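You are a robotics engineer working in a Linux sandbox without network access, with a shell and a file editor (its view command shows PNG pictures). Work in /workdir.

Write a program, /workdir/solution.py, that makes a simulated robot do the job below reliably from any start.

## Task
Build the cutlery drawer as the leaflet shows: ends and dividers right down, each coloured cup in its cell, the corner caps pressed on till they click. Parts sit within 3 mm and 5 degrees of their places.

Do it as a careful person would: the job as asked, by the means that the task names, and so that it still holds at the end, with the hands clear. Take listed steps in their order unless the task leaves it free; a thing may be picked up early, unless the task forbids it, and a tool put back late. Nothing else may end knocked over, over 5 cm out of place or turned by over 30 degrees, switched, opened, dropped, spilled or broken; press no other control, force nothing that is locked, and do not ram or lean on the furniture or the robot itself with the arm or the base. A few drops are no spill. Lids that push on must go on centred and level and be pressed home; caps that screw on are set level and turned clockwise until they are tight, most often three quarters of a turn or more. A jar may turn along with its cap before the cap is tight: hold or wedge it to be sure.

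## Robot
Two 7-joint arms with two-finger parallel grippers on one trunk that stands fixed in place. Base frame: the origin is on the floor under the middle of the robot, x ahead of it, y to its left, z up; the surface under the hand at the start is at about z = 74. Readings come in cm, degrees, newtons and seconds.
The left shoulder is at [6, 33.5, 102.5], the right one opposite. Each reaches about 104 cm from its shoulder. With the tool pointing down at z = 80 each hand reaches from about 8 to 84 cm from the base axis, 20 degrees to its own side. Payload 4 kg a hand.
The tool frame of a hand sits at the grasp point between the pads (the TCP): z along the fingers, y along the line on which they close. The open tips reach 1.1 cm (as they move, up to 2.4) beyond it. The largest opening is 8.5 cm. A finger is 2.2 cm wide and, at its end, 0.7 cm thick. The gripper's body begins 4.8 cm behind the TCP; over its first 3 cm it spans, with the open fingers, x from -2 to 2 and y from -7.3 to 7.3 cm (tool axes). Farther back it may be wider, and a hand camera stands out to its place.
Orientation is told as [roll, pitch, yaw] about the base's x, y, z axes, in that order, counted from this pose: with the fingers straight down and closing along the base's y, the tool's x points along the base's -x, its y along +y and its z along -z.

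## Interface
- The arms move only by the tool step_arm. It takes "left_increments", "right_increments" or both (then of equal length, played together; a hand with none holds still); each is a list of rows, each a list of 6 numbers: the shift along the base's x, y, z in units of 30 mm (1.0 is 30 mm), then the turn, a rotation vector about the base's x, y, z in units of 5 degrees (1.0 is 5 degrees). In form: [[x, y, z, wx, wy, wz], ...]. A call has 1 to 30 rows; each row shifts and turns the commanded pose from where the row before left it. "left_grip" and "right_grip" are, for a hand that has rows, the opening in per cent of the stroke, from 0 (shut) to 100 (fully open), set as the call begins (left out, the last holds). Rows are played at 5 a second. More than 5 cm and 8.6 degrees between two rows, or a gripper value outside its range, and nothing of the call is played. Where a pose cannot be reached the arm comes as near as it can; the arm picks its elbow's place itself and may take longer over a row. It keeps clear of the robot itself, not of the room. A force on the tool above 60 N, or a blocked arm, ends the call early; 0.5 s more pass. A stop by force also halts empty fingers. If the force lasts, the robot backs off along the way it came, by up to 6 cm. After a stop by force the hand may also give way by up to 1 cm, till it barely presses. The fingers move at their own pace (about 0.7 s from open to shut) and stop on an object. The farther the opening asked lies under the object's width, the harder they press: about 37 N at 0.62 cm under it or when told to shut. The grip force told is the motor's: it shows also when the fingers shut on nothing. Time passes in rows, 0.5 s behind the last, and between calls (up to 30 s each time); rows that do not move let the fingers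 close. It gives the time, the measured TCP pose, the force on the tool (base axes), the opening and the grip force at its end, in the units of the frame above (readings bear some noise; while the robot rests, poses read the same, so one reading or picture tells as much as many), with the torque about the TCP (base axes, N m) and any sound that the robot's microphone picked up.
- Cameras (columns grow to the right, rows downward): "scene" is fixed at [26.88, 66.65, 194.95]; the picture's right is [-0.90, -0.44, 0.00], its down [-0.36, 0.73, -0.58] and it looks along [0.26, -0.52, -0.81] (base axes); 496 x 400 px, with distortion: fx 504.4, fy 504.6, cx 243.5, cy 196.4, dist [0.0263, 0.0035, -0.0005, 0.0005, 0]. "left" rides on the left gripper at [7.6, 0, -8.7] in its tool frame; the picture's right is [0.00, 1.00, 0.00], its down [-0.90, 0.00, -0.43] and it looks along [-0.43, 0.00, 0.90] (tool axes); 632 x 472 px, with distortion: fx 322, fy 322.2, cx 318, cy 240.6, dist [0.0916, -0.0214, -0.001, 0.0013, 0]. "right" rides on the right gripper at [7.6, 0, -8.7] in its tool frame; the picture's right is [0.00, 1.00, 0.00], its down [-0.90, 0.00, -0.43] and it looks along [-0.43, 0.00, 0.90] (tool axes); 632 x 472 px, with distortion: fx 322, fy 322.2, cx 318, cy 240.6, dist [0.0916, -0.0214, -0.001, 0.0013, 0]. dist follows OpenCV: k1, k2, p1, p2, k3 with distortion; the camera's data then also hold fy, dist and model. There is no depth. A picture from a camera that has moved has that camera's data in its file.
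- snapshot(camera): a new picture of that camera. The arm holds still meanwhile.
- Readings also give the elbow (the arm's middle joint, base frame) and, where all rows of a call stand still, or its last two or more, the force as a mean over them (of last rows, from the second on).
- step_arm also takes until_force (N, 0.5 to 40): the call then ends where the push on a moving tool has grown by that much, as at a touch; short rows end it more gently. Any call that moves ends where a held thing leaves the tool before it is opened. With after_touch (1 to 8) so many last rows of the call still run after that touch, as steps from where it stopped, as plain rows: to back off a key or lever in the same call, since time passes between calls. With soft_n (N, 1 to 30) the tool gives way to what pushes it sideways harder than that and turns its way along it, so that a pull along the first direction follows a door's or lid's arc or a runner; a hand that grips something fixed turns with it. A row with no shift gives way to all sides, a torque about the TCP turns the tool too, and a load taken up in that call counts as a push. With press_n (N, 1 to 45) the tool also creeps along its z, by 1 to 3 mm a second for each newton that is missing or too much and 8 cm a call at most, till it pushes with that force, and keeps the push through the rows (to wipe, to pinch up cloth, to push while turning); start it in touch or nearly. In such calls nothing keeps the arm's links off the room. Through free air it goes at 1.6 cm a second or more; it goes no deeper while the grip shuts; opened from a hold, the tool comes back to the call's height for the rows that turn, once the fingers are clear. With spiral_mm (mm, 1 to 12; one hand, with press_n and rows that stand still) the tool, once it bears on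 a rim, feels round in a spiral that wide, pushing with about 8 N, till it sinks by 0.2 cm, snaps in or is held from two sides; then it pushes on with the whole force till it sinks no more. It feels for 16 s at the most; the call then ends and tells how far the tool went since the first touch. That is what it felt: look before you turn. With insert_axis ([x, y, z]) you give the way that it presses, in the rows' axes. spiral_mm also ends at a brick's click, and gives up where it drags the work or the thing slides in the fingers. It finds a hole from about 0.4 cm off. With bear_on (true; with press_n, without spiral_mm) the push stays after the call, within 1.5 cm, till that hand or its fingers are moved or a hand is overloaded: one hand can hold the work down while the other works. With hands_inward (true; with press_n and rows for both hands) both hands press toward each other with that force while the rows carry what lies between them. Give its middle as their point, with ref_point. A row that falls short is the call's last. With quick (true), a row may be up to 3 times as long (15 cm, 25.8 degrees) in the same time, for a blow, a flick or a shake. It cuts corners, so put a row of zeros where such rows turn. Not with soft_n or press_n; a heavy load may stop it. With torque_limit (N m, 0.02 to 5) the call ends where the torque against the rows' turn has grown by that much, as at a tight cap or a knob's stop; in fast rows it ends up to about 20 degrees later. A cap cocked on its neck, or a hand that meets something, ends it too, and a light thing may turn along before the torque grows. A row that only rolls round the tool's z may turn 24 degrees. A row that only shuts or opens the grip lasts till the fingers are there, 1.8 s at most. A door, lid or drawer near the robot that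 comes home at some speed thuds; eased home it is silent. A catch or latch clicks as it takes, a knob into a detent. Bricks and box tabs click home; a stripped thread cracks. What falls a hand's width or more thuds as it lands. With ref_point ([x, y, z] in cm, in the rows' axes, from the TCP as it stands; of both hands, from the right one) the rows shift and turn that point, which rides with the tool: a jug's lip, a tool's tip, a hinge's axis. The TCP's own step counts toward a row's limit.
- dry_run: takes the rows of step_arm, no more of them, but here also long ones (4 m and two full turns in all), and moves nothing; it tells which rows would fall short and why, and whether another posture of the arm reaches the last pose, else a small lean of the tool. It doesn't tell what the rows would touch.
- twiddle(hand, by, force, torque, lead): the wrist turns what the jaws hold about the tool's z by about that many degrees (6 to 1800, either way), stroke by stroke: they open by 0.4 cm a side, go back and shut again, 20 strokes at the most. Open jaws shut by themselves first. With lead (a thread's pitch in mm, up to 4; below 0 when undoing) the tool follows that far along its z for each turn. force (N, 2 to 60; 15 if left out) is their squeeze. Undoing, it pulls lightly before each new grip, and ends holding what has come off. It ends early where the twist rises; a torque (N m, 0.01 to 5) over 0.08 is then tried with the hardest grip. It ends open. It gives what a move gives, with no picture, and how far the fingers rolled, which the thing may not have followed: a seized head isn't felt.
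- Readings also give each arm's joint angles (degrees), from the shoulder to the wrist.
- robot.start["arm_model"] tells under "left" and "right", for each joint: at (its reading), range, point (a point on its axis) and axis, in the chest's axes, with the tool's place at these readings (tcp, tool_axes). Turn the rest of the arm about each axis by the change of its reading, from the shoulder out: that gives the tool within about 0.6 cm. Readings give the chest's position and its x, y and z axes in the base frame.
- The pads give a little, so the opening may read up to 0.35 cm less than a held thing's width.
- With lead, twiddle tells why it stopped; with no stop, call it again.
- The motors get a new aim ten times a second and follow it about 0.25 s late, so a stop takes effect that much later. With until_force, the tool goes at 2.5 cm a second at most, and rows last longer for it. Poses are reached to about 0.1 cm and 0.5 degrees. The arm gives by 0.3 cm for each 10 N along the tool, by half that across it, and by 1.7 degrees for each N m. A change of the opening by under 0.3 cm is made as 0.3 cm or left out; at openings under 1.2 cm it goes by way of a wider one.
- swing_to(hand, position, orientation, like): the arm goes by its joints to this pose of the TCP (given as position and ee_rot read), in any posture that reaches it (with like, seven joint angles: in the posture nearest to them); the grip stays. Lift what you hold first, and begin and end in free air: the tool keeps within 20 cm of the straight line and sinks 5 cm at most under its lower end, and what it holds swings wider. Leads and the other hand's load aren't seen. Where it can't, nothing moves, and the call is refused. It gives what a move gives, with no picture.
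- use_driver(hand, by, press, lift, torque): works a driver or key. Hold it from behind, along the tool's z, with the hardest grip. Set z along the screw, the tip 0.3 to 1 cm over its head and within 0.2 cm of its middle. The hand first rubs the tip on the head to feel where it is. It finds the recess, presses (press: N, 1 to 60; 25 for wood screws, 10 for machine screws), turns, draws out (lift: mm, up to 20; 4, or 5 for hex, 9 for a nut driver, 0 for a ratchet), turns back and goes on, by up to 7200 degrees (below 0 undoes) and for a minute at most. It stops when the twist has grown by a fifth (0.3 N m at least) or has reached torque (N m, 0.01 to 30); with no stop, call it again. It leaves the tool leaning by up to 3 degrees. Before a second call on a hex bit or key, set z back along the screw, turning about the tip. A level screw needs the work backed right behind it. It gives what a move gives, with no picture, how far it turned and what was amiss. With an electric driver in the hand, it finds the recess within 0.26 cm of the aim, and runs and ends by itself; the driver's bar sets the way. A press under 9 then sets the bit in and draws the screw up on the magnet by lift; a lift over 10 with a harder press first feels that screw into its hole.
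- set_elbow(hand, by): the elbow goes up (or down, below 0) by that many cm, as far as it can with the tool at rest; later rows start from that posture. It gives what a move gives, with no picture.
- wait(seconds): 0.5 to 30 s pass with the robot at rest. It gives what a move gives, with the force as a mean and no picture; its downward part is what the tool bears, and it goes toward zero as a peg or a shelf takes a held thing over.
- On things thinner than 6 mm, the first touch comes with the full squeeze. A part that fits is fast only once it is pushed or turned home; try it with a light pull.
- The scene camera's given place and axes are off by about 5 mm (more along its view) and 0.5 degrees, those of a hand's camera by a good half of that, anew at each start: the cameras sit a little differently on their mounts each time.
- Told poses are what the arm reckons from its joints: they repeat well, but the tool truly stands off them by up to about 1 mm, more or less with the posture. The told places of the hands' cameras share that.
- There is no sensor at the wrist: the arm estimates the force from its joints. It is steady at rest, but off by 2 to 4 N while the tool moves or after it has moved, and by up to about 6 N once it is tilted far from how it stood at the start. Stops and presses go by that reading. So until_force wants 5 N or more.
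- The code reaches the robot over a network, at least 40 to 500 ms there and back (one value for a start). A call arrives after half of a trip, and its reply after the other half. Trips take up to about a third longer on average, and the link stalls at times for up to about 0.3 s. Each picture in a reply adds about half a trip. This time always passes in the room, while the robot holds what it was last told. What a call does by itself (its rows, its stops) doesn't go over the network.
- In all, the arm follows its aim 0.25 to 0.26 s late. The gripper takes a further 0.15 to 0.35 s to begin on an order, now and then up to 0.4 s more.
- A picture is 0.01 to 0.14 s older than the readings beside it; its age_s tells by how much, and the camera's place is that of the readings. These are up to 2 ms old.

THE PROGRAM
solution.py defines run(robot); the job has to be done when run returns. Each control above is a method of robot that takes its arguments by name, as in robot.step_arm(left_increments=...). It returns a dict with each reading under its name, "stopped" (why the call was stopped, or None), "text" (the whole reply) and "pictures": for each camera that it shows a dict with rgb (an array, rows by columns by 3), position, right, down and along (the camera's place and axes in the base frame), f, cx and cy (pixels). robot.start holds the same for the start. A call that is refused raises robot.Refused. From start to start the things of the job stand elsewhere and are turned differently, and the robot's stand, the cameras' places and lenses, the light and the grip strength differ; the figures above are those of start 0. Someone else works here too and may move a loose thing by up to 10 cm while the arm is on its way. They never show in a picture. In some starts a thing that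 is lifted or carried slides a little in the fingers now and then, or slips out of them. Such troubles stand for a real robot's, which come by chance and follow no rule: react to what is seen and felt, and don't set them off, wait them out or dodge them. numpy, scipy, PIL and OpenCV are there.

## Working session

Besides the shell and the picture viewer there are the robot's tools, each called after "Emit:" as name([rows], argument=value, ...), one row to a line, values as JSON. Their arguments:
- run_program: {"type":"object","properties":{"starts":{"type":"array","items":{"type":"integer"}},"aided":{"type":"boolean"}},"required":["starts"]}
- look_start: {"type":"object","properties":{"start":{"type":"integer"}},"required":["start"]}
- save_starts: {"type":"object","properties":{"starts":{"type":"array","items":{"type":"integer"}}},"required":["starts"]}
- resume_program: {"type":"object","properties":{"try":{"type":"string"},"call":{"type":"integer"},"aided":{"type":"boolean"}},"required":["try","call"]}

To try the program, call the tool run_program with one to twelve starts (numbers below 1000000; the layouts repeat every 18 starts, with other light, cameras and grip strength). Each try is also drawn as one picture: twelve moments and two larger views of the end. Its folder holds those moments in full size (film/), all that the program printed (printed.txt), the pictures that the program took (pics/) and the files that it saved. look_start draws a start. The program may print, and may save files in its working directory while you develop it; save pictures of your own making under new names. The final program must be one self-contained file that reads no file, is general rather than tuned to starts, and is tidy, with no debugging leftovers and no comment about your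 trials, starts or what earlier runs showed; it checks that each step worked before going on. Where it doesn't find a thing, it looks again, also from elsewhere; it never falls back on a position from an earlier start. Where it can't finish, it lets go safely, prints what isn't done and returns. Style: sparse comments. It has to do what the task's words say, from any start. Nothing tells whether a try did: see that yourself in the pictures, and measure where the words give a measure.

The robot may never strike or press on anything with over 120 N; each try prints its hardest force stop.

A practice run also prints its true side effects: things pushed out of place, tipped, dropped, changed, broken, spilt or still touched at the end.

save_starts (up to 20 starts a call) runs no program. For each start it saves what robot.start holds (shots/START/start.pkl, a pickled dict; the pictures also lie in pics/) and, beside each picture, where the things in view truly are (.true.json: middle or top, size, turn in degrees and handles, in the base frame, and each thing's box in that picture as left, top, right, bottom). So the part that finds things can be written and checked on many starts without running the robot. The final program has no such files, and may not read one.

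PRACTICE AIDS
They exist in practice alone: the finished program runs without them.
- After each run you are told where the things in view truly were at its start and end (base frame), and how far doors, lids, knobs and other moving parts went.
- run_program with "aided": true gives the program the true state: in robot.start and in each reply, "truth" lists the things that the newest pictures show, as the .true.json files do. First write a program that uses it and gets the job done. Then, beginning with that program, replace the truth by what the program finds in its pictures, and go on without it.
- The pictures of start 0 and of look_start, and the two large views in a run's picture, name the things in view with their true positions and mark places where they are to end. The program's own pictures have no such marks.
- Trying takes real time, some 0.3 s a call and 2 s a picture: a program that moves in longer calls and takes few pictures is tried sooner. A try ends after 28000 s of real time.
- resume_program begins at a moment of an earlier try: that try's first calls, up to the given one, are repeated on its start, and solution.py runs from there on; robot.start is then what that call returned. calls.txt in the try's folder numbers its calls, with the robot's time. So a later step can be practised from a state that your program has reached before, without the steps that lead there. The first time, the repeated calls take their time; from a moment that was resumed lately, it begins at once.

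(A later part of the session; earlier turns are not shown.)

View /workdir/pics/z.png

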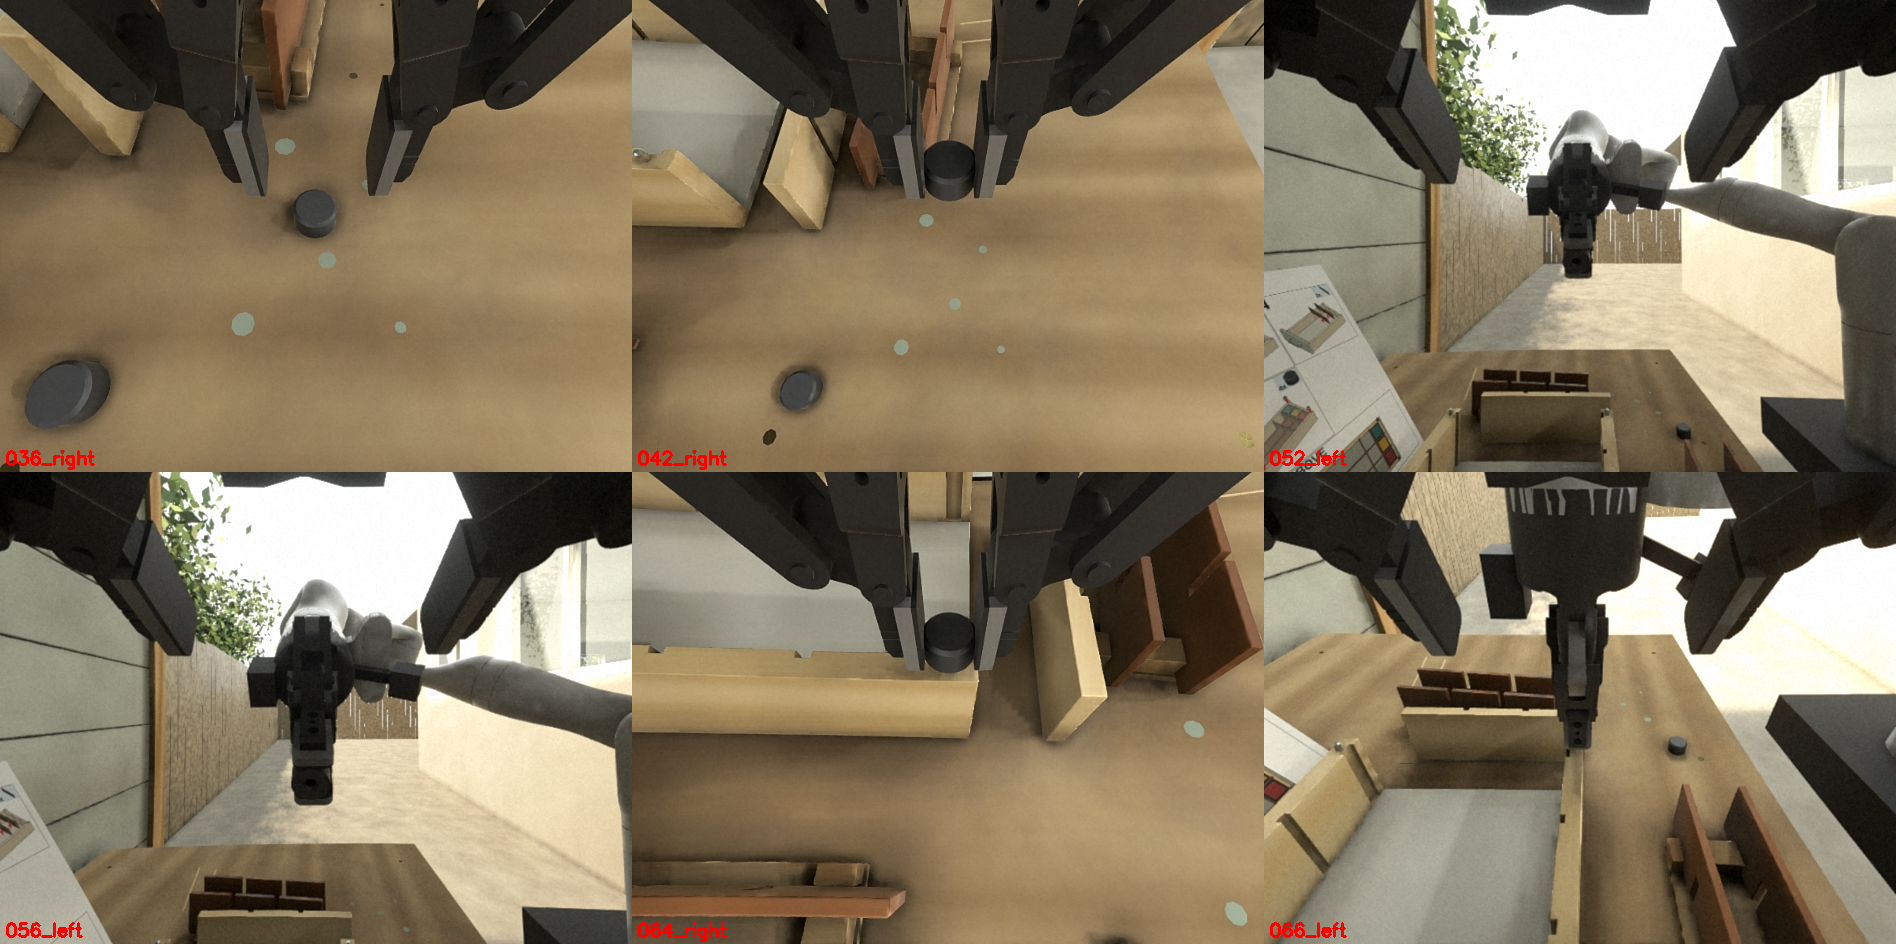

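```bash
cd /workdir; ls; ls dev dev/src runs; cat dev/src/a_base.py dev/src/b_shapes.py
```

```text
dev
pics
runs
shots
solution.py
start0
dev:
dbg.py
e1.py
fit0.py
fit8.pkl
geo.py
lib0.py
mk.sh
mont.py
src
t1.py
t2.py
t3.py
t4.py
t5.py
x_core.py

dev/src:
a_base.py
b_shapes.py
c_fit.py

runs:
002_start1
003_start0
004_start8
005_start8
006_start8
007_start8
"""Builds the cutlery drawer: finds the parts with the hand cameras, fits their edges and sets them in."""
import functools
import itertools

import cv2
import numpy as np
from scipy.spatial.transform import Rotation

X, Y, Z = np.eye(3)
DOWN = np.diag([-1.0, 1.0, -1.0])
HANDS = ("left", "right")
TABLE = 74.0


def rot(vec):
    return cv2.Rodrigues(np.radians(np.asarray(vec, float)))[0]


def rotvec(R):
    return Rotation.from_matrix(R).as_rotvec(degrees=True)


def pose(p=(0, 0, 0), R=None):
    T = np.eye(4)
    T[:3, 3] = p
    if R is not None:
        T[:3, :3] = R
    return T


def shift(x=0.0, y=0.0, z=0.0):
    return pose((x, y, z))


def turn(x=0.0, y=0.0, z=0.0):
    return pose(R=rot((x, y, z)))


def standing(x, y, yaw, z=TABLE):
    return pose((x, y, z), rot(Z * yaw))


def inv(T):
    return pose(-T[:3, :3].T @ T[:3, 3], T[:3, :3].T)


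def apply(T, P):
    return np.asarray(P, float) @ T[:3, :3].T + T[:3, 3]


def moved(T, step):
    """T shifted by step[:3] and turned about its own origin by step[3:], in the outer axes."""
    return pose(T[:3, 3] + step[:3], rot(step[3:]) @ T[:3, :3])


def gap(A, B):
    """The step that takes A to B."""
    return np.r_[B[:3, 3] - A[:3, 3], rotvec(B[:3, :3] @ A[:3, :3].T)]


def yaw_of(T):
    return np.degrees(np.arctan2(T[1, 0], T[0, 0]))


def tilt_of(T):
    return np.degrees(np.arccos(np.clip(T[2, 2], -1, 1)))


def norm(v):
    return float(np.linalg.norm(v))


def wrap(angle, period=360.0):
    return (angle + period / 2) % period - period / 2


def other(hand):
    return "left" if hand == "right" else "right"


# ---------------------------------------------------------------- shapes (cm; z up from the foot)

class Shape:
    """Boxes that fill a thing, and points along its edges with the normals of the two faces that meet there."""

    def __init__(self, boxes, edges=()):
        self.boxes = np.array(boxes, float).reshape(-1, 3, 2)
        self.lo, self.hi = self.boxes[:, :, 0].min(0), self.boxes[:, :, 1].max(0)
        self.edges = list(edges)
        if self.edges:
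            self.points, self.dirs, self.normals, self.radii, self.weights = map(np.array, zip(*self.edges))
        skin = []
        for box in self.boxes:
            axes = [np.linspace(a, b, int((b - a) / 0.9) + 2) for a, b in box]
            grid = np.stack(np.meshgrid(*axes), -1).reshape(-1, 3)
            skin.append(grid[((grid == box[:, 0]) | (grid == box[:, 1])).any(1)])
        self.skin = np.vstack(skin)

    def distance(self, points):
        d = np.maximum(self.boxes[:, :, 0] - points[:, None], points[:, None] - self.boxes[:, :, 1])
        return (np.linalg.norm(np.maximum(d, 0), axis=2) + np.minimum(d.max(2), 0)).min(1)

    def hides(self, points, eye, pad):
        d = eye - points
        d = np.where(np.abs(d) < 1e-9, 1e-9, d)[:, None]
        a = (self.boxes[:, :, 0] - pad - points[:, None]) / d
        b = (self.boxes[:, :, 1] + pad - points[:, None]) / d
        enter, leave = np.minimum(a, b).max(2), np.maximum(a, b).min(2)
        return ((leave > np.maximum(enter, 0)) & (enter < 1)).any(1)


def edge(a, b, n1, n2, radius=0.0, weight=1.0, step=0.4):
    a, b = np.array(a, float), np.array(b, float)
    count = max(1, int(norm(b - a) / step))
    return [(a + (b - a) * (i + 0.5) / count, (b - a) / norm(b - a), (n1, n2), radius, weight) for i in range(count)]


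def carved(adds, cuts=(), bevel=0.07, edges=(), boxes=()):
    """The shape of some boxes less others."""
    adds, cuts = [np.reshape(np.array(b, float), (-1, 3, 2)) for b in (adds, cuts)]
    ticks = [np.unique(np.round(np.r_[adds[:, a], cuts[:, a]], 4)) for a in range(3)]
    full = np.zeros([len(t) + 1 for t in ticks], int)
    for value, group in ((1, adds), (0, cuts)):
        for box in group:
            full[tuple(slice(*(np.searchsorted(ticks[a], box[a] - 1e-3) + 1)) for a in range(3))] = value
    edges, boxes = list(edges), list(boxes)
    for a, b, c in ((0, 1, 2), (1, 2, 0), (2, 0, 1)):
        A, B, C = np.eye(3)[[a, b, c]]
        for j, k in itertools.product(range(len(ticks[b])), range(len(ticks[c]))):
            at = 0
            for cells, run in itertools.groupby(map(tuple, full.transpose(a, b, c)[:, j:j + 2, k:k + 2].reshape(-1, 4))):
                length = len(list(run))
                if sum(cells) % 2:
                    convex = sum(cells) == 1
                    odd = cells.index(int(convex))
                    sign = 1 if convex else -1
                    base = B * ticks[b][j] + C * ticks[c][k]
                    edges += edge(base + A * ticks[a][at - 1], base + A * ticks[a][at + length - 1],
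                                  B * sign * (1 - odd // 2 * 2), C * sign * (1 - odd % 2 * 2),
                                  bevel * convex, 1.0 if convex else 0.3)
                at += length
    left = full.copy()
    for low in np.argwhere(full):
        if left[tuple(low)]:
            high = low + 1
            for a in (0, 2, 1):
                while full[tuple(map(slice, low, high + np.eye(3, dtype=int)[a]))].all():
                    high[a] += 1
            left[tuple(map(slice, low, high))] = 0
            boxes.append([(ticks[a][low[a] - 1], ticks[a][high[a] - 1]) for a in range(3)])
    return Shape([np.reshape(b, (3, 2)) for b in boxes], edges)


def both_x(x0, x1, *rest):
    return [(x0, x1, *rest), (-x1, -x0, *rest)]


def both_y(x0, x1, y0, y1, z0, z1):
    return [(x0, x1, y0, y1, z0, z1), (x0, x1, -y1, -y0, z0, z1)]


def ring(centre, radius, up, bevel, count=24, weight=1.0):
    outs = [rot(Z * 360 * i / count) @ X for i in range(count)]
    return [(np.add(centre, out * radius), np.cross(Z, out), (out, Z * up), bevel, weight) for out in outs]


def post(x, y, z0, z1, radius, step=0.15):
    """The two outlines of an upright cylinder: one normal of zero marks them."""
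    return sum((edge((x, y, z0), (x, y, z1), Z * side, Z * 0, radius, 1.0, step) for side in (1, -1)), [])


def discs(radius, z0, z1):
    return [(-radius * np.cos(a), radius * np.cos(a), -radius * np.sin(a), radius * np.sin(a), z0, z1)
            for a in np.radians((15, 35, 55, 75))]


def cup_shape(top=2.8, foot=2.68, height=6.6, wall=0.25, corner=0.42, lip=0.11):
    edges, boxes = [], []
    for k in range(4):
        R = rot(Z * 90 * k)
        u, v = R @ X, R @ Y
        for half, z, normals, weight in ((top, height, (u, Z), 1.0), (top - wall, height, (-u, Z), 0.4),
                                         (foot, 0.0, (u, -Z), 0.5)):
            edges += edge(u * half - v * 2.1 + Z * z, u * half + v * 2.1 + Z * z, *normals, lip, weight, 0.3)
        edges += edge((u + v) * foot + Z * 0.2, (u + v) * top + Z * (height - 0.1), u, v, corner, 0.7)
    for z0, z1 in ((0, 2.2), (2.2, 4.4), (4.4, height)):
        half = foot + (top - foot) * z0 / height - 0.05
        boxes += both_x(half - wall + 0.12, half, 0.2 - half, half - 0.2, z0, z1)
        boxes += both_y(0.2 - half, half - 0.2, half - wall + 0.12, half, z0, z1)
    return Shape(boxes + [(-2.4, 2.4, -2.4, 2.4, 0, 0.3)], edges)


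def cap_shape(radius=1.05, height=1.3, lip=0.2):
    return Shape(discs(radius - 0.12, 0, height - 0.1), ring((0, 0, height), radius, 1, lip)
                 + ring((0, 0, 0), radius, -1, 0.03, weight=0.5) + post(0, 0, 0.1, height - 0.25, radius))


def stand_shape(half):
    return carved([(-half, half, -3.6, 3.6, 0, 0.5)] + both_x(half - 2, half, -3.6, 3.6, 0, 2),
                  both_y(-half, half, 1.9, 2.6, 0.5, 2))


def pad_shape(inner=4.27, grey=4.41, outer=4.92, half=1.1, tip=1.1, root=-2.65):
    """The open fingers' pads as their own camera sees them."""
    edges = []
    for s in (1, -1):
        for x, y in ((-half, inner), (half, grey), (half, outer)):
            edges += edge((x, y * s, root + 0.3), (x, y * s, tip - 0.7), X, X, 0, 0.1, 0.15)
        for z in (root, tip - 0.35):
            edges += edge((half, (grey + 0.05) * s, z), (half, (outer - 0.05) * s, z), X, X, 0, 0.1, 0.04)
        edges += edge((-0.5, inner * s, tip), (0.5, inner * s, tip), X, X, 0, 0.1, 0.15)
    return Shape([(0, 0, 0, 0, 0, 0)], edges)


FLOOR, RIM, GROOVE = 0.8, 7.5, 0.72
CROSS_AT, END_AT, LONG_AT = (5.5, 11.9), 18.6, 3.2
PIN_X, PIN_Y, PIN_TOP = 18.6, 10.25, 8.2
SLOTS = [(x - GROOVE / 2, x + GROOVE / 2) for x in CROSS_AT]
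PANEL_GROOVES = both_y(0.2, 0.6, LONG_AT - GROOVE / 2, LONG_AT + GROOVE / 2, 0, 6.7)
PANEL = (-0.6, 0.6, -9.65, 9.65, 0, 6.7)
SHAPES = {
    "shell": carved(both_y(-20, 20, 9.3, 10.8, 0, RIM) + [(-20, 20, -9.3, 9.3, 0, FLOOR)],
                    [box for x0, x1 in SLOTS + [(17.94, 19.26), (-19.26, -17.94)]
                     for box in both_y(x0, x1, 9.3, 9.71, FLOOR, RIM)]),
    "back": carved([PANEL], PANEL_GROOVES),
    "front": carved([PANEL, (-1.5, -0.6, -8, 8, 0, 6.0), (-3.1, -1.5, -12.3, 12.3, 0, 9.2)], PANEL_GROOVES,
                    boxes=[(-6.4, -5.5, -5.3, 5.3, 4.1, 5.1)] + both_y(-5.5, -3.1, 4.3, 5.3, 4.1, 5.1)),
    "cross": carved([(-9.65, 9.65, -0.3, 0.3, 0, 5.5)],
                    both_x(LONG_AT - GROOVE / 2, LONG_AT + GROOVE / 2, -0.3, 0.3, 2.7, 5.5)),
    "long": carved([(-18.35, 18.35, -0.3, 0.3, 0, 5.5)], [(x0, x1, -0.3, 0.3, 0, 2.8) for x0, x1 in SLOTS]),
    "cup": cup_shape(),
    "cap": cap_shape(),
    "long stand": stand_shape(16.2),
    "short stand": stand_shape(8.2),
    "leaflet": carved([(-21, 21, -0.3, 0, 0, 29.7)], bevel=0.0),
    "pads": pad_shape(),
}


def tip_reach(width):
    """How far the fingertips stand out beyond the TCP."""
    return np.sqrt(5.75 ** 2 - (width / 2 - 0.57) ** 2) - 3.3


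@functools.lru_cache(None)
def hand_shape(width, camera=True):
    y, z = width / 2, tip_reach(width)
    boxes = (both_y(-1.1, 1.1, y, y + 0.8, z - 3.75, z) + both_y(-0.8, 0.8, y + 0.8, y + 1.35, z - 3, z - 0.9)
             + both_y(-1.4, 1.4, y + 0.5, y + 2.4, z - 5.2, z - 3) + both_y(-2, 2, y, y + 3.3, -8.5, z - 4.2)
             + [(-2, 2, -y - 0.1, y + 0.1, -8.5, -5.2), (-3, 3, -6.4, 6.4, -10, -6.4), (-4, 4, -4, 4, -14, -8.5),
                (-4.6, 4.6, -4.6, 4.6, -34, -14)])
    return Shape(boxes + [(4, 10.5, -2.6, 2.6, -12.5, -7.6), (4, 8, -4.6, 4.6, -18, -13.5)] * camera)
```

```bash
cd /workdir; cat dev/src/c_fit.py dev/x_core.py dev/e1.py dev/mk.sh dev/dbg.py dev/mont.py
```

```text
# ---------------------------------------------------------------- edge fitting

MOUNT = pose((7.626, 0, -8.617), rot(Z * 90) @ rot(X * -25.5))
ON_TABLE = (1.0, 1.0, 0.02, 0.05, 0.05, 4.0)


class Thing:
    """A shape with a pose; `loose` says how far a fit may move it, in its own axes."""

    def __init__(self, name, kind, T, loose=ON_TABLE):
        self.name, self.kind, self.T, self.loose = name, kind, T, loose
        self.shape = SHAPES[kind]
        self.match, self.seen, self.spread = 0.0, 0, np.full(6, np.inf)


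class Camera:
    """What a hand camera's mount is off by, and how far its edges bleed into the dark (px)."""

    def __init__(self):
        self.error = np.zeros(7)


class View:
    def __init__(self, picture, camera, width):
        self.picture, self.camera, self.width = picture, camera, width
        self.image = picture["rgb"].astype(np.float32)
        axes = Rotation.from_matrix(np.stack([picture[k] for k in ("right", "down", "along")], 1)).as_matrix()
        self.tool = pose(picture["position"], axes) @ inv(MOUNT)
        self.error = np.zeros(6)
        self.sway = (0.03, 0.04)
        self.blockers = []

    @property
    def eye(self):
        return moved(self.tool, self.error) @ moved(MOUNT, self.camera.error[:6])

    def pixels(self, local):
        p = self.picture
        depth = np.maximum(local[..., 2], 0.5)
        x, y = local[..., 0] / depth, local[..., 1] / depth
        r2 = np.minimum(x * x + y * y, 2.0)
        k1, k2, p1, p2, k3 = p["dist"]
        scale = 1 + r2 * (k1 + r2 * (k2 + r2 * k3))
        return np.stack([p["f"] * (x * scale + 2 * p1 * x * y + p2 * (r2 + 2 * x * x)) + p["cx"],
                         p["fy"] * (y * scale + 2 * p2 * x * y + p1 * (r2 + 2 * y * y)) + p["cy"]], -1)

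    def project(self, points, border=5):
        local = apply(inv(self.eye), points)
        uv = self.pixels(local)
        size = np.array(self.image.shape[1::-1])
        return uv, (local[..., 2] > 3) & (uv > border).all(-1) & (uv < size - 1 - border).all(-1)

    def visible(self, points, things, own=None):
        eye = self.eye[:3, 3]
        keep = np.flatnonzero(self.project(points)[1])
        solids = [(t.shape, t.T, -0.03 if t is own else 0.1) for t in things] + self.blockers
        solids.append((hand_shape(round(self.width, 1), False), moved(self.tool, self.error), 0.06))
        for shape, T, pad in solids:
            back = inv(T)
            keep = keep[~shape.hides(apply(back, points[keep]), apply(back, eye), pad)]
        return keep

    def edge_offsets(self, uv, normals, reach):
        """Distance along each normal to the strongest edge nearby, its strength and its sign."""
        steps = np.arange(-reach - 1.5, reach + 1.51, 0.5)
        along = np.stack([-normals[:, 1], normals[:, 0]], 1)
        profile = 0
        for aside in (-1.2, 0, 1.2):
            at = ((uv + along * aside)[:, None] + normals[:, None] * steps[:, None]).astype(np.float32)
            profile = profile + cv2.remap(self.image, at, None, cv2.INTER_CUBIC, borderMode=cv2.BORDER_REPLICATE) / 3
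        slope = (profile[:, 4:] + profile[:, 3:-1] - profile[:, 1:-3] - profile[:, :-4]) / 2
        g = np.linalg.norm(slope, axis=2)
        peaks = (g[:, 1:-1] >= g[:, :-2]) & (g[:, 1:-1] > g[:, 2:])
        score = peaks * g[:, 1:-1] * np.exp(-(steps[3:-3] / reach) ** 2)
        row, best = np.arange(len(uv)), score.argmax(1) + 1
        a, b, c = g[row, best - 1], g[row, best], g[row, best + 1]
        offset = steps[best + 2] + np.clip(0.25 * (a - c) / np.minimum(a - 2 * b + c, -1e-6), -0.5, 0.5)
        strength = b * (score.max(1) > 0) * 140 / (60 + profile[row, best + 2].mean(1))
        return offset, strength, np.sign(slope[row, best].sum(1))


def outline(view, thing, T, things):
    """The edge points of a thing that a view should show, with their directions and weights."""
    shape = thing.shape
    points, dirs = apply(T, shape.points), shape.dirs @ T[:3, :3].T
    normals = shape.normals @ T[:3, :3].T
    sight = view.eye[:3, 3] - points
    sight /= np.linalg.norm(sight, axis=1, keepdims=True)
    facing = np.einsum("nij,nj->ni", normals, sight)
    is_post = ~normals[:, 1].any(1)
    out = normals.sum(1)
    side = np.cross(dirs, sight)
    foreshortening = np.linalg.norm(side, axis=1)
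    side /= np.maximum(foreshortening, 1e-6)[:, None]
    side *= np.where(np.where(is_post, shape.normals[:, 0, 2], (side * out).sum(1)) < 0, -1, 1)[:, None]
    silhouette = (facing.min(1) < 0) | is_post
    bulge = np.where(silhouette[:, None], side, out * 0.707)
    solid = points + np.where(is_post[:, None], bulge * shape.radii[:, None], 0)
    points = points + (bulge - np.where(is_post[:, None], 0, out)) * shape.radii[:, None]
    weights = shape.weights * np.where(silhouette, np.where(np.abs(facing).min(1) < 0.1, 0.6, 1.0), 0.2)
    usable = ((facing.max(1) > 0.06) | is_post) & (foreshortening > 0.25) & (silhouette | (facing.min(1) > 0.15))
    if thing.kind == "pads":
        return points, dirs, shape.weights
    keep = np.flatnonzero(usable)
    keep = keep[view.visible(solid[keep], things, thing)]
    return points[keep], dirs[keep], weights[keep]


def edge_terms(view, points, dirs, reach):
    eye = view.eye
    local = apply(inv(eye), points)
    uv = view.pixels(local)
    along = view.pixels(local + 0.01 * dirs @ eye[:3, :3]) - uv
    normals = np.stack([-along[:, 1], along[:, 0]], 1) / np.linalg.norm(along, axis=1, keepdims=True)
    gain = np.stack([((view.pixels(local + 1e-3 * a) - uv) * normals).sum(1) * 1e3 for a in np.eye(3)], 1)
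    offset, strength, sign = view.edge_offsets(uv, normals, reach)
    return gain @ eye[:3, :3].T, offset + view.camera.error[6] * sign, strength, sign


def motion_terms(gain, points, T, axes):
    return np.c_[gain @ axes, np.radians(np.cross(points - T[:3, 3], gain)) @ axes]


def fit(views, free, scene=(), reaches=(5, 4, 3, 2, 2), calibrate=False):
    """Moves the free things (and the views a little) till their edges lie on those of the pictures."""
    scene = list(free) + [t for t in scene if t not in free]
    priors = [t.T for t in free]
    cameras = list(dict.fromkeys(v.camera for v in views)) if calibrate else []
    pads = Thing("pads", "pads", None)
    first_view = 6 * len(free)
    first_camera = first_view + 6 * len(views)
    size = first_camera + 7 * len(cameras)
    for reach in reaches:
        state = np.concatenate([gap(np.eye(4), inv(T0) @ t.T) for t, T0 in zip(free, priors)]
                               + [v.error for v in views] + [c.error for c in cameras])
        stiffness = np.concatenate([t.loose for t in free] + [np.repeat(v.sway, 3) for v in views]
                                   + [np.full(7, 0.3)] * len(cameras)) ** -2.0
        H, b = np.diag(stiffness), -stiffness * state
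        tally = np.zeros((len(free), 3))
        for j, view in enumerate(views):
            tool = moved(view.tool, view.error)
            for i, thing in enumerate(list(free) + [pads] * (calibrate and view.width > 8.4)):
                T = tool if thing is pads else thing.T
                points, dirs, weights = outline(view, thing, T, scene)
                if len(points) < 4:
                    continue
                gain, offset, strength, sign = edge_terms(view, points, dirs, reach)
                w = np.clip((strength - 8) / 25, 0, 1) * weights / (1 + (offset / (0.35 * reach)) ** 2) ** 2 * 2
                terms, slots = [], []
                if thing is not pads:
                    terms += [motion_terms(gain, points, T, T[:3, :3]), -motion_terms(gain, points, tool, np.eye(3))]
                    slots += [6 * i + np.arange(6), first_view + 6 * j + np.arange(6)]
                    strong = weights > 0.45
                    tally[i] += strong.sum(), (strong & (strength > 12) & (np.abs(offset) < 0.9)).sum(), 0
                if calibrate:
                    terms += [-motion_terms(gain, points, view.eye, tool[:3, :3]), -sign[:, None]]
                    slots.append(first_camera + 7 * cameras.index(view.camera) + np.arange(7))
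                J, slots = np.hstack(terms), np.concatenate(slots)
                H[np.ix_(slots, slots)] += J.T @ (J * w[:, None])
                b[slots] += J.T @ (w * offset)
        covariance = np.linalg.inv(H)
        step = covariance @ b
        for i, thing in enumerate(free):
            thing.T = thing.T @ moved(np.eye(4), step[6 * i:6 * i + 6])
            thing.seen, thing.match = int(tally[i, 0]), tally[i, 1] / max(tally[i, 0], 1)
            thing.spread = np.sqrt(np.diag(covariance)[6 * i:6 * i + 6])
        for j, view in enumerate(views):
            view.error = view.error + step[first_view + 6 * j:][:6]
        for k, camera in enumerate(cameras):
            camera.error = camera.error + step[first_camera + 7 * k:][:7]


def find_pads(view):
    """A first guess of a camera's place on its mount, from where it sees the open fingers."""
    shape = SHAPES["pads"]
    grey = cv2.GaussianBlur(np.log(view.image.mean(2) + 15), (0, 0), 1.2)
    slope = np.dstack([cv2.Sobel(grey, cv2.CV_32F, 1, 0), cv2.Sobel(grey, cv2.CV_32F, 0, 1)])
    local = apply(inv(MOUNT), shape.points)
    along = view.pixels(local + 0.01 * shape.dirs @ MOUNT[:3, :3]) - view.pixels(local)
    normals = np.stack([-along[:, 1], along[:, 0]], 1) / np.linalg.norm(along, axis=1, keepdims=True)
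    offsets = np.array(list(itertools.product(np.linspace(-0.7, 0.7, 29), repeat=3)))
    uv = view.pixels(local - (offsets @ MOUNT[:3, :3])[:, None]).astype(np.float32)
    score = np.minimum(np.abs((cv2.remap(slope, uv, None, cv2.INTER_LINEAR) * normals).sum(2)), 1.0).mean(1)
    view.camera.error[:3] = offsets[np.argmax(score - 0.05 * (offsets ** 2).sum(1))]


# experimental motion core
class Bot:
    def __init__(s,robot):
        s.r=robot; s.last=robot.start; s.aim={h:s.at(h) for h in HANDS}; s.cams={h:Camera() for h in HANDS}; s.log=True
    def at(s,h): return pose(s.last[h+'_position'],Rotation.from_euler('xyz',s.last[h+'_ee_rot'],degrees=True).as_matrix()@DOWN)
    def play(s,h,poses,width=None,tag='',**kw):
        rows=[]; T=s.aim[h]
        for P in poses:
            g=gap(T,P); rows.append([float(v) for v in np.r_[g[:3]/3,g[3:]/5]]); T=P
        if width is not None: kw[h+'_grip']=float(np.clip(width/8.5*100,0,100))
        while rows:
            r=s.r.step_arm(**{h+'_increments':rows[:30]},**kw); rows=rows[30:]; s.last=r
            if r['stopped']: break
        e=gap(T,s.at(h))
        s.aim[h]=s.at(h) if r['stopped'] or norm(e[:3])>1.5 or 'press_n' in kw else T
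        extra=[l for l in r['text'].split('\n') if l.split(':')[0] not in r or 'sound' in l or 'stopped' in l]
        if tag or r['stopped'] or norm(e[:3])>0.3: print(tag,h,'p',r[h+'_position'],'e',np.round(e,2),'F',r[h+'_contact_force'],'M',r[h+'_moment'],'w',r[h+'_width'],r[h+'_grip_force'],'t',r['clock'],extra)
        return r
    def line(s,h,P,step=4.0,ang=8.0,spin=0,**kw):
        T=s.aim[h]
        if spin:
            n=int(abs(spin)/20)+1; s.play(h,[T@turn(z=-spin*(i+1)/n) for i in range(n)]); T=s.aim[h]
        g=gap(T,P); n=max(1,int(np.ceil(max(norm(g[:3])/step,norm(g[3:])/ang))))
        return s.play(h,[moved(T,g*(i+1)/n) for i in range(n)],**kw)
    def grip(s,h,w,**kw): return s.play(h,[s.aim[h]]*2,width=w,**kw)
    def snap(s,h):
        s.play(h,[s.aim[h]])
        r=s.r.snapshot(camera=h); s.truth=r.get('truth'); return View(r['pictures'][h],s.cams[h],s.last[h+'_width'])
def tool(p,yaw=0,pitch=0,roll=0): return pose(p,rot(Z*yaw)@rot(Y*pitch)@rot(X*roll)@DOWN)
def viewing(tgt,yaw,pitch,d,up=0.15):
    R=tool((0,0,0),yaw,pitch)[:3,:3]; C=R@MOUNT[:3,:3]
    return pose(np.array(tgt,float)-C[:,2]*d+C[:,1]*d*up-R@MOUNT[:3,3],R)
KIND={'drawer shell':'shell','drawer back':'back','cutlery drawer front':'front','cross divider':'cross','long divider':'long','drawer cup':'cup','corner cap':'cap','long stand':'long stand','short stand':'short stand'}
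def from_truth(tr):
    tr=tr['things'] if isinstance(tr,dict) else tr
    out={}
    for a in tr:
        if a['name'] not in KIND: continue
        k=KIND[a['name']]; T=standing(a['centre'][0],a['centre'][1],a['yaw'],a['foot_top_z'][0])
        if k=='front': T=T@shift(2.9)
        n=k if k not in ('cross','long','cup','cap') else k+str(sum(t.kind==k for t in out.values()))
        out[n]=Thing(n,k,T,loose=(1,1,.05,1,.05,3) if k in ('cross','long') else ON_TABLE)
    return out
def calib(b,W):
    vs=[]; c=W['shell'].T[:3,3]
    for h,s in (('right',-1),('left',1)):
        b.line(other(h),tool((40,-s*45,108)),spin=-180*s*(h=='left')*-1*0)
        b.line(h,viewing((c[0],c[1]+s*15,80),0,0,28)); vs.append(b.snap(h)); find_pads(vs[-1])
        b.line(h,viewing((c[0],c[1]+s*15,80),s*90,0,26)); vs.append(b.snap(h))
        b.line(h,viewing((c[0]-3,c[1]+s*15,80),s*175,0,24)); vs.append(b.snap(h))
        b.line(h,tool((45,s*35,108),s*90)); b.line(h,tool((40,s*45,108)))
    fit(vs,[],reaches=(3,2),calibrate=True)
    fit(vs,list(W.values()),reaches=(6,5,4,3,2,2),calibrate=True)
    print('cams',[np.round(c.error,3) for c in b.cams.values()])
def run(robot):
    np.set_printoptions(precision=3,suppress=True,linewidth=170)
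    b=Bot(robot); W=from_truth(robot.start['truth']); print(list(W))
    calib(b,W); sc=list(W.values()); sh=W['shell']
    h='right'; cap=min((t for t in sc if t.kind=='cap'),key=lambda t:t.T[1,3])
    p=cap.T[:3,3]
    for k in range(3):
        b.line(h,tool(p+[0,0,12],0),width=8.5); v=b.snap(h); v.sway=(1e-3,1e-3)
        cap.T=min((t.T for t in from_truth(b.truth).values() if t.kind=='cap'),key=lambda T:norm(T[:3,3]-p))
        fit([v],[cap],sc); p=cap.T[:3,3]; print('cap',p,cap.match)
        b.line(h,tool(p+[0,0,6]),width=4.0); b.snap(h); print([t.T[:3,3] for t in from_truth(b.truth).values() if t.kind=='cap'])
        G=tool(p+[0,0,2.43+0.2])
        b.line(h,G,step=1.0,tag='down'); r=b.grip(h,0,tag='shut')
        b.line(h,tool(p+[0,0,15]),tag='up')
        if r[h+'_width']>1: break
    b.snap(h)
    b.line(h,tool((50,-12,104),0)); b.line(h,tool((50,-10,104),0,0,60),tag='show')
    o='left'
    b.line(o,tool((50,30,108),0),spin=0); b.line(o,tool((50,30,108),270),spin=270)
    b.line(o,viewing((50,-8,102.5),270,-65,24,0.1),tag='obs'); b.snap(o)
    b.line(o,viewing((50,-8,102.5),270,-65,17,0.25),tag='obs'); b.snap(o)
    b.line(o,tool((45,35,108),270))
    b.line(h,tool((50,-20,100),0))
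    pin=apply(sh.T,(PIN_X,-PIN_Y,RIM))
    b.line(o,viewing(pin,270,-30,28,0.15),tag='obs')
    b.line(h,tool(pin+[0,0,2.63+1.5]),tag='hover'); b.snap(h); b.snap(o)
#!/bin/bash
cd /workdir/dev; cat src/a_base.py src/b_shapes.py src/c_fit.py x_core.py "$@" > ../solution.py
import glob,pickle,os,json,sys,time
from PIL import Image
from geo import loadpic
np.set_printoptions(precision=3,suppress=True,linewidth=170)
def overlay(v,things,scene=None,scale=1.5,pads=False):
    im=cv2.resize(v.picture['rgb'],None,fx=scale,fy=scale,interpolation=cv2.INTER_CUBIC)
    for t in list(things)+[Thing('p','pads',moved(v.tool,v.error))]*pads:
        P,D,W=outline(v,t,t.T,scene or things)
        if len(P)<1: continue
        G,r,g,s=edge_terms(v,P,D,2); u=v.project(P)[0]
        for a,rr,gg,w in zip(u,r,g,W):
            if w<0.25: continue
            col=(0,0,255) if gg<12 else (0,255,0) if abs(rr)<0.7 else (255,0,0)
            cv2.circle(im,tuple(np.round(((a+.5)*scale-.5)*8).astype(int)),7,col,-1,cv2.LINE_AA,3)
    return np.ascontiguousarray(im[::-1,::-1])
def sheet(ims,cols,out='../pics/z.png'):
    ims=list(ims)
    while len(ims)%cols: ims.append(np.zeros_like(ims[0]))
    Image.fromarray(np.vstack([np.hstack(ims[i:i+cols]) for i in range(0,len(ims),cols)])).save(out)
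import sys,glob,os,numpy as np,cv2
from PIL import Image
def mont(files,out,cols=3,rot=True,scale=1.0,crop=None):
    ims=[]
    for f in files:
        im=Image.open(f).convert('RGB')
        if crop: im=im.crop(crop)
        if rot and 'scene' not in f: im=im.rotate(180)
        if not crop: im=im.resize((int(632*scale),int(472*scale)),Image.LANCZOS)
        else: im=im.resize((int(im.width*scale),int(im.height*scale)),Image.LANCZOS)
        a=np.array(im); cv2.putText(a,os.path.basename(f)[:-4],(5,a.shape[0]-8),0,0.6,(255,0,0),2); ims.append(a)
    while len(ims)%cols: ims.append(np.zeros_like(ims[0]))
    Image.fromarray(np.vstack([np.hstack(ims[i:i+cols]) for i in range(0,len(ims),cols)])).save(out)
if __name__=='__main__':
    mont(sys.argv[3:],sys.argv[1],int(sys.argv[2]))
```

View /workdir/start0/pics/000_scene.png

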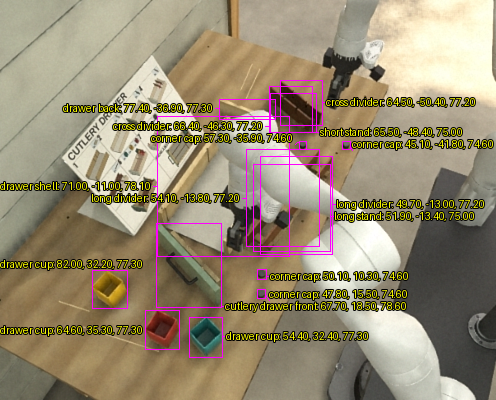

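```bash
cd /workdir; cat runs/007_start8/printed.txt | cut -c1-260; tail -8 runs/007_start8/calls.txt | cut -c1-200; python3 - <<'E'
import json,glob
for s in range(18):
    th={}
    for f in sorted(glob.glob(f'shots/{s}/pics/*.true.json')):
        for t in json.load(open(f))['things']:
            th[(t['name'],tuple(t['centre']))]=t
    print(s,' | '.join(f"{n.split()[-1][:5] if 'divider' not in n else n[:2]} {c[0]:.0f},{c[1]:.0f},{t['yaw']:.0f}" if 'cap' not in n else f"cap {c[0]:.0f},{c[1]:.0f}" for (n,c),t in sorted(th.items()) if 'divider' not in n))
E
```

```text
['shell', 'back', 'front', 'cross0', 'long0', 'cross1', 'long1', 'cup0', 'cup1', 'cup2', 'cap0', 'cap1', 'cap2', 'cap3', 'long stand', 'short stand']
cams [array([-0.095, -0.13 , -0.262, -0.144, -0.015,  0.442,  0.056]), array([-0.036,  0.125,  0.132, -0.282, -0.346,  0.171, -0.009])]
cap [ 41.598 -43.605  74.001] 0.7878787878787878
[array([40.4, 23.8, 74. ]), array([30.2, 19.7, 74. ]), array([ 34.1, -34.6,  74. ]), array([ 41.6, -43.6,  74. ])]
down right p [41.49, -43.67, 76.58] e [-0.11 -0.06 -0.05 -0.1  -0.1  -0.  ] F [-1.0, -2.5, -0.5] M [0.43, 0.0, 0.04] w 3.96 0.1 t 48.7 []
shut right p [41.49, -43.68, 76.6] e [-0.11 -0.07 -0.03 -0.2  -0.1  -0.  ] F [-1.0, -2.6, -0.3] M [0.42, -0.01, 0.03] w 2.08 27.0 t 50.4 []
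up right p [41.51, -43.66, 89.08] e [-0.09 -0.05  0.08 -0.2  -0.2  -0.  ] F [0.3, -1.5, -0.2] M [0.36, 0.34, -0.12] w 2.08 26.7 t 51.8 []
show right p [49.84, -10.07, 103.99] e [-0.16 -0.07 -0.01  0.2   0.    0.  ] F [-2.1, -1.6, -1.9] M [0.46, 0.1, -0.37] w 2.08 26.4 t 57.4 []
obs left p [49.98, 5.04, 108.01] e [-0.02  0.05  0.05  0.3   0.    0.2 ] F [0.5, 3.6, 1.6] M [0.07, 0.73, -0.47] w 8.52 0.0 t 67.2 []
obs left p [49.94, -1.9, 109.86] e [-0.06  0.1  -0.01 -0.    0.    0.  ] F [0.2, 4.6, 2.1] M [0.2, 0.58, -0.42] w 8.52 0.2 t 69.3 []
obs left p [46.19, -16.34, 97.15] e [-0.01  0.06 -0.06  0.3   0.17  0.1 ] F [0.5, 2.5, 1.4] M [-0.2, 0.31, -0.11] w 8.52 0.2 t 78.8 []
hover right p [46.05, -26.25, 85.65] e [-0.15 -0.07 -0.02  0.1  -0.1  -0.1 ] F [-0.8, -0.2, 0.1] M [0.05, 0.13, -0.02] w 2.08 26.7 t 80.4 []
47 73.0 s step_arm
48 75.2 s step_arm
49 78.8 s step_arm
50 80.4 s step_arm
51 81.2 s step_arm
52 81.3 s snapshot
53 82.2 s step_arm
54 82.3 s snapshot
0 cap 45,-42 | cap 48,16 | cap 50,10 | cap 57,-36 | front 68,18,-112 | back 77,-37,-92 | cup 54,32,-111 | cup 65,35,-90 | cup 82,32,-98 | shell 71,-11,-90 | stand 52,-13,-100 | stand 66,-48,-25
1 cap 41,-18 | cap 43,31 | cap 46,-30 | cap 55,43 | front 65,29,-104 | back 63,-26,-90 | cup 49,46,88 | cup 63,46,87 | cup 77,41,-85 | shell 66,-2,-85 | stand 44,8,-98 | stand 66,-35,-27
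2 cap 36,12 | cap 37,21 | cap 39,-51 | cap 50,-40 | front 54,21,-82 | back 65,-35,-81 | cup 39,37,90 | cup 55,38,-61 | cup 81,21,152 | shell 60,-8,-106 | stand 37,-12,-91 | stand 62,-47,8
3 cap 36,-34 | cap 37,26 | cap 50,-44 | cap 59,14 | front 61,22,-85 | back 58,-36,-90 | cup 45,38,21 | cup 60,32,-93 | cup 83,32,141 | shell 62,-12,78 | stand 40,-10,-89 | stand 63,-46,33
4 cap 33,4 | cap 37,-42 | cap 40,14 | cap 45,-41 | front 60,14,-97 | back 62,-43,-92 | cup 42,22,-101 | cup 56,26,-21 | cup 75,30,-129 | shell 61,-15,79 | stand 38,-18,-91 | stand 58,-53,14
5 cap 31,19 | cap 31,31 | cap 39,-40 | cap 44,-55 | front 63,26,-89 | back 54,-28,-93 | cup 42,37,-159 | cup 44,27,-83 | cup 71,39,180 | shell 52,-4,87 | stand 33,-11,-87 | stand 60,-38,11
6 cap 43,-28 | cap 45,33 | cap 47,-33 | cap 58,31 | front 74,31,88 | back 69,-23,-78 | cup 52,39,-169 | cup 64,40,156 | cup 81,41,-137 | shell 68,4,-90 | stand 50,-7,-91 | stand 61,-36,-5
7 cap 28,-19 | cap 30,21 | cap 37,-32 | cap 44,26 | front 47,34,-90 | back 64,-27,-101 | cup 36,48,94 | cup 56,43,-102 | cup 78,39,-10 | shell 57,-0,-103 | stand 36,-7,-86 | stand 65,-36,8
8 cap 30,20 | cap 34,-35 | cap 40,24 | cap 42,-44 | front 56,21,-104 | back 55,-33,-92 | cup 41,34,-116 | cup 50,45,117 | cup 62,33,-82 | shell 57,-8,-92 | stand 36,-6,-92 | stand 58,-41,-8
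9 cap 47,-40 | cap 49,36 | cap 53,17 | cap 55,-39 | front 64,26,-88 | back 72,-31,-72 | cup 59,39,131 | cup 69,46,116 | cup 82,33,85 | shell 72,-1,100 | stand 51,-5,-87 | stand 71,-43,-6
10 cap 47,16 | cap 47,-27 | cap 50,20 | cap 54,-30 | front 73,26,83 | back 70,-32,-98 | cup 54,38,-92 | cup 72,36,-76 | cup 80,49,6 | shell 68,-2,85 | stand 48,-5,-94 | stand 65,-42,3
11 cap 51,27 | cap 54,-24 | cap 54,-42 | cap 57,28 | front 75,30,-89 | back 77,-28,-92 | cup 57,39,37 | cup 69,46,-72 | cup 80,41,-104 | shell 77,-2,-100 | stand 53,-2,-95 | stand 69,-37,-27
12 cap 40,19 | cap 41,25 | cap 54,-35 | cap 59,-38 | front 60,28,-85 | back 68,-31,-90 | cup 47,39,170 | cup 61,36,-90 | cup 74,45,-157 | shell 68,-6,-79 | stand 48,1,-91 | stand 74,-41,19
13 cap 42,-29 | cap 43,27 | cap 52,25 | cap 56,-33 | front 69,19,-93 | back 69,-31,-88 | cup 52,34,4 | cup 60,48,-48 | cup 68,38,-27 | shell 66,-8,-93 | stand 43,-2,-87 | stand 67,-43,27
14 cap 44,22 | cap 48,27 | cap 53,-32 | cap 59,-25 | front 76,30,-87 | back 72,-29,-101 | cup 52,43,97 | cup 57,32,-46 | cup 72,47,-134 | shell 68,0,97 | stand 45,-10,-80 | stand 59,-42,-19
15 cap 52,39 | cap 52,-28 | cap 56,29 | cap 59,-30 | front 76,22,92 | back 76,-31,-91 | cup 56,46,-122 | cup 72,41,38 | cup 90,35,154 | shell 73,-5,-94 | stand 52,-6,-91 | stand 66,-42,-15
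16 cap 39,-33 | cap 40,27 | cap 44,17 | cap 46,-40 | front 64,20,-96 | back 62,-32,-92 | cup 46,46,120 | cup 50,33,64 | cup 79,36,31 | shell 67,-7,-86 | stand 46,-9,-85 | stand 61,-40,-8
17 cap 40,12 | cap 47,-61 | cap 52,9 | cap 54,-45 | front 68,13,103 | back 65,-41,-88 | cup 46,26,70 | cup 62,26,-93 | cup 86,20,-95 | shell 68,-16,-89 | stand 46,-17,-76 | stand 68,-53,34
```

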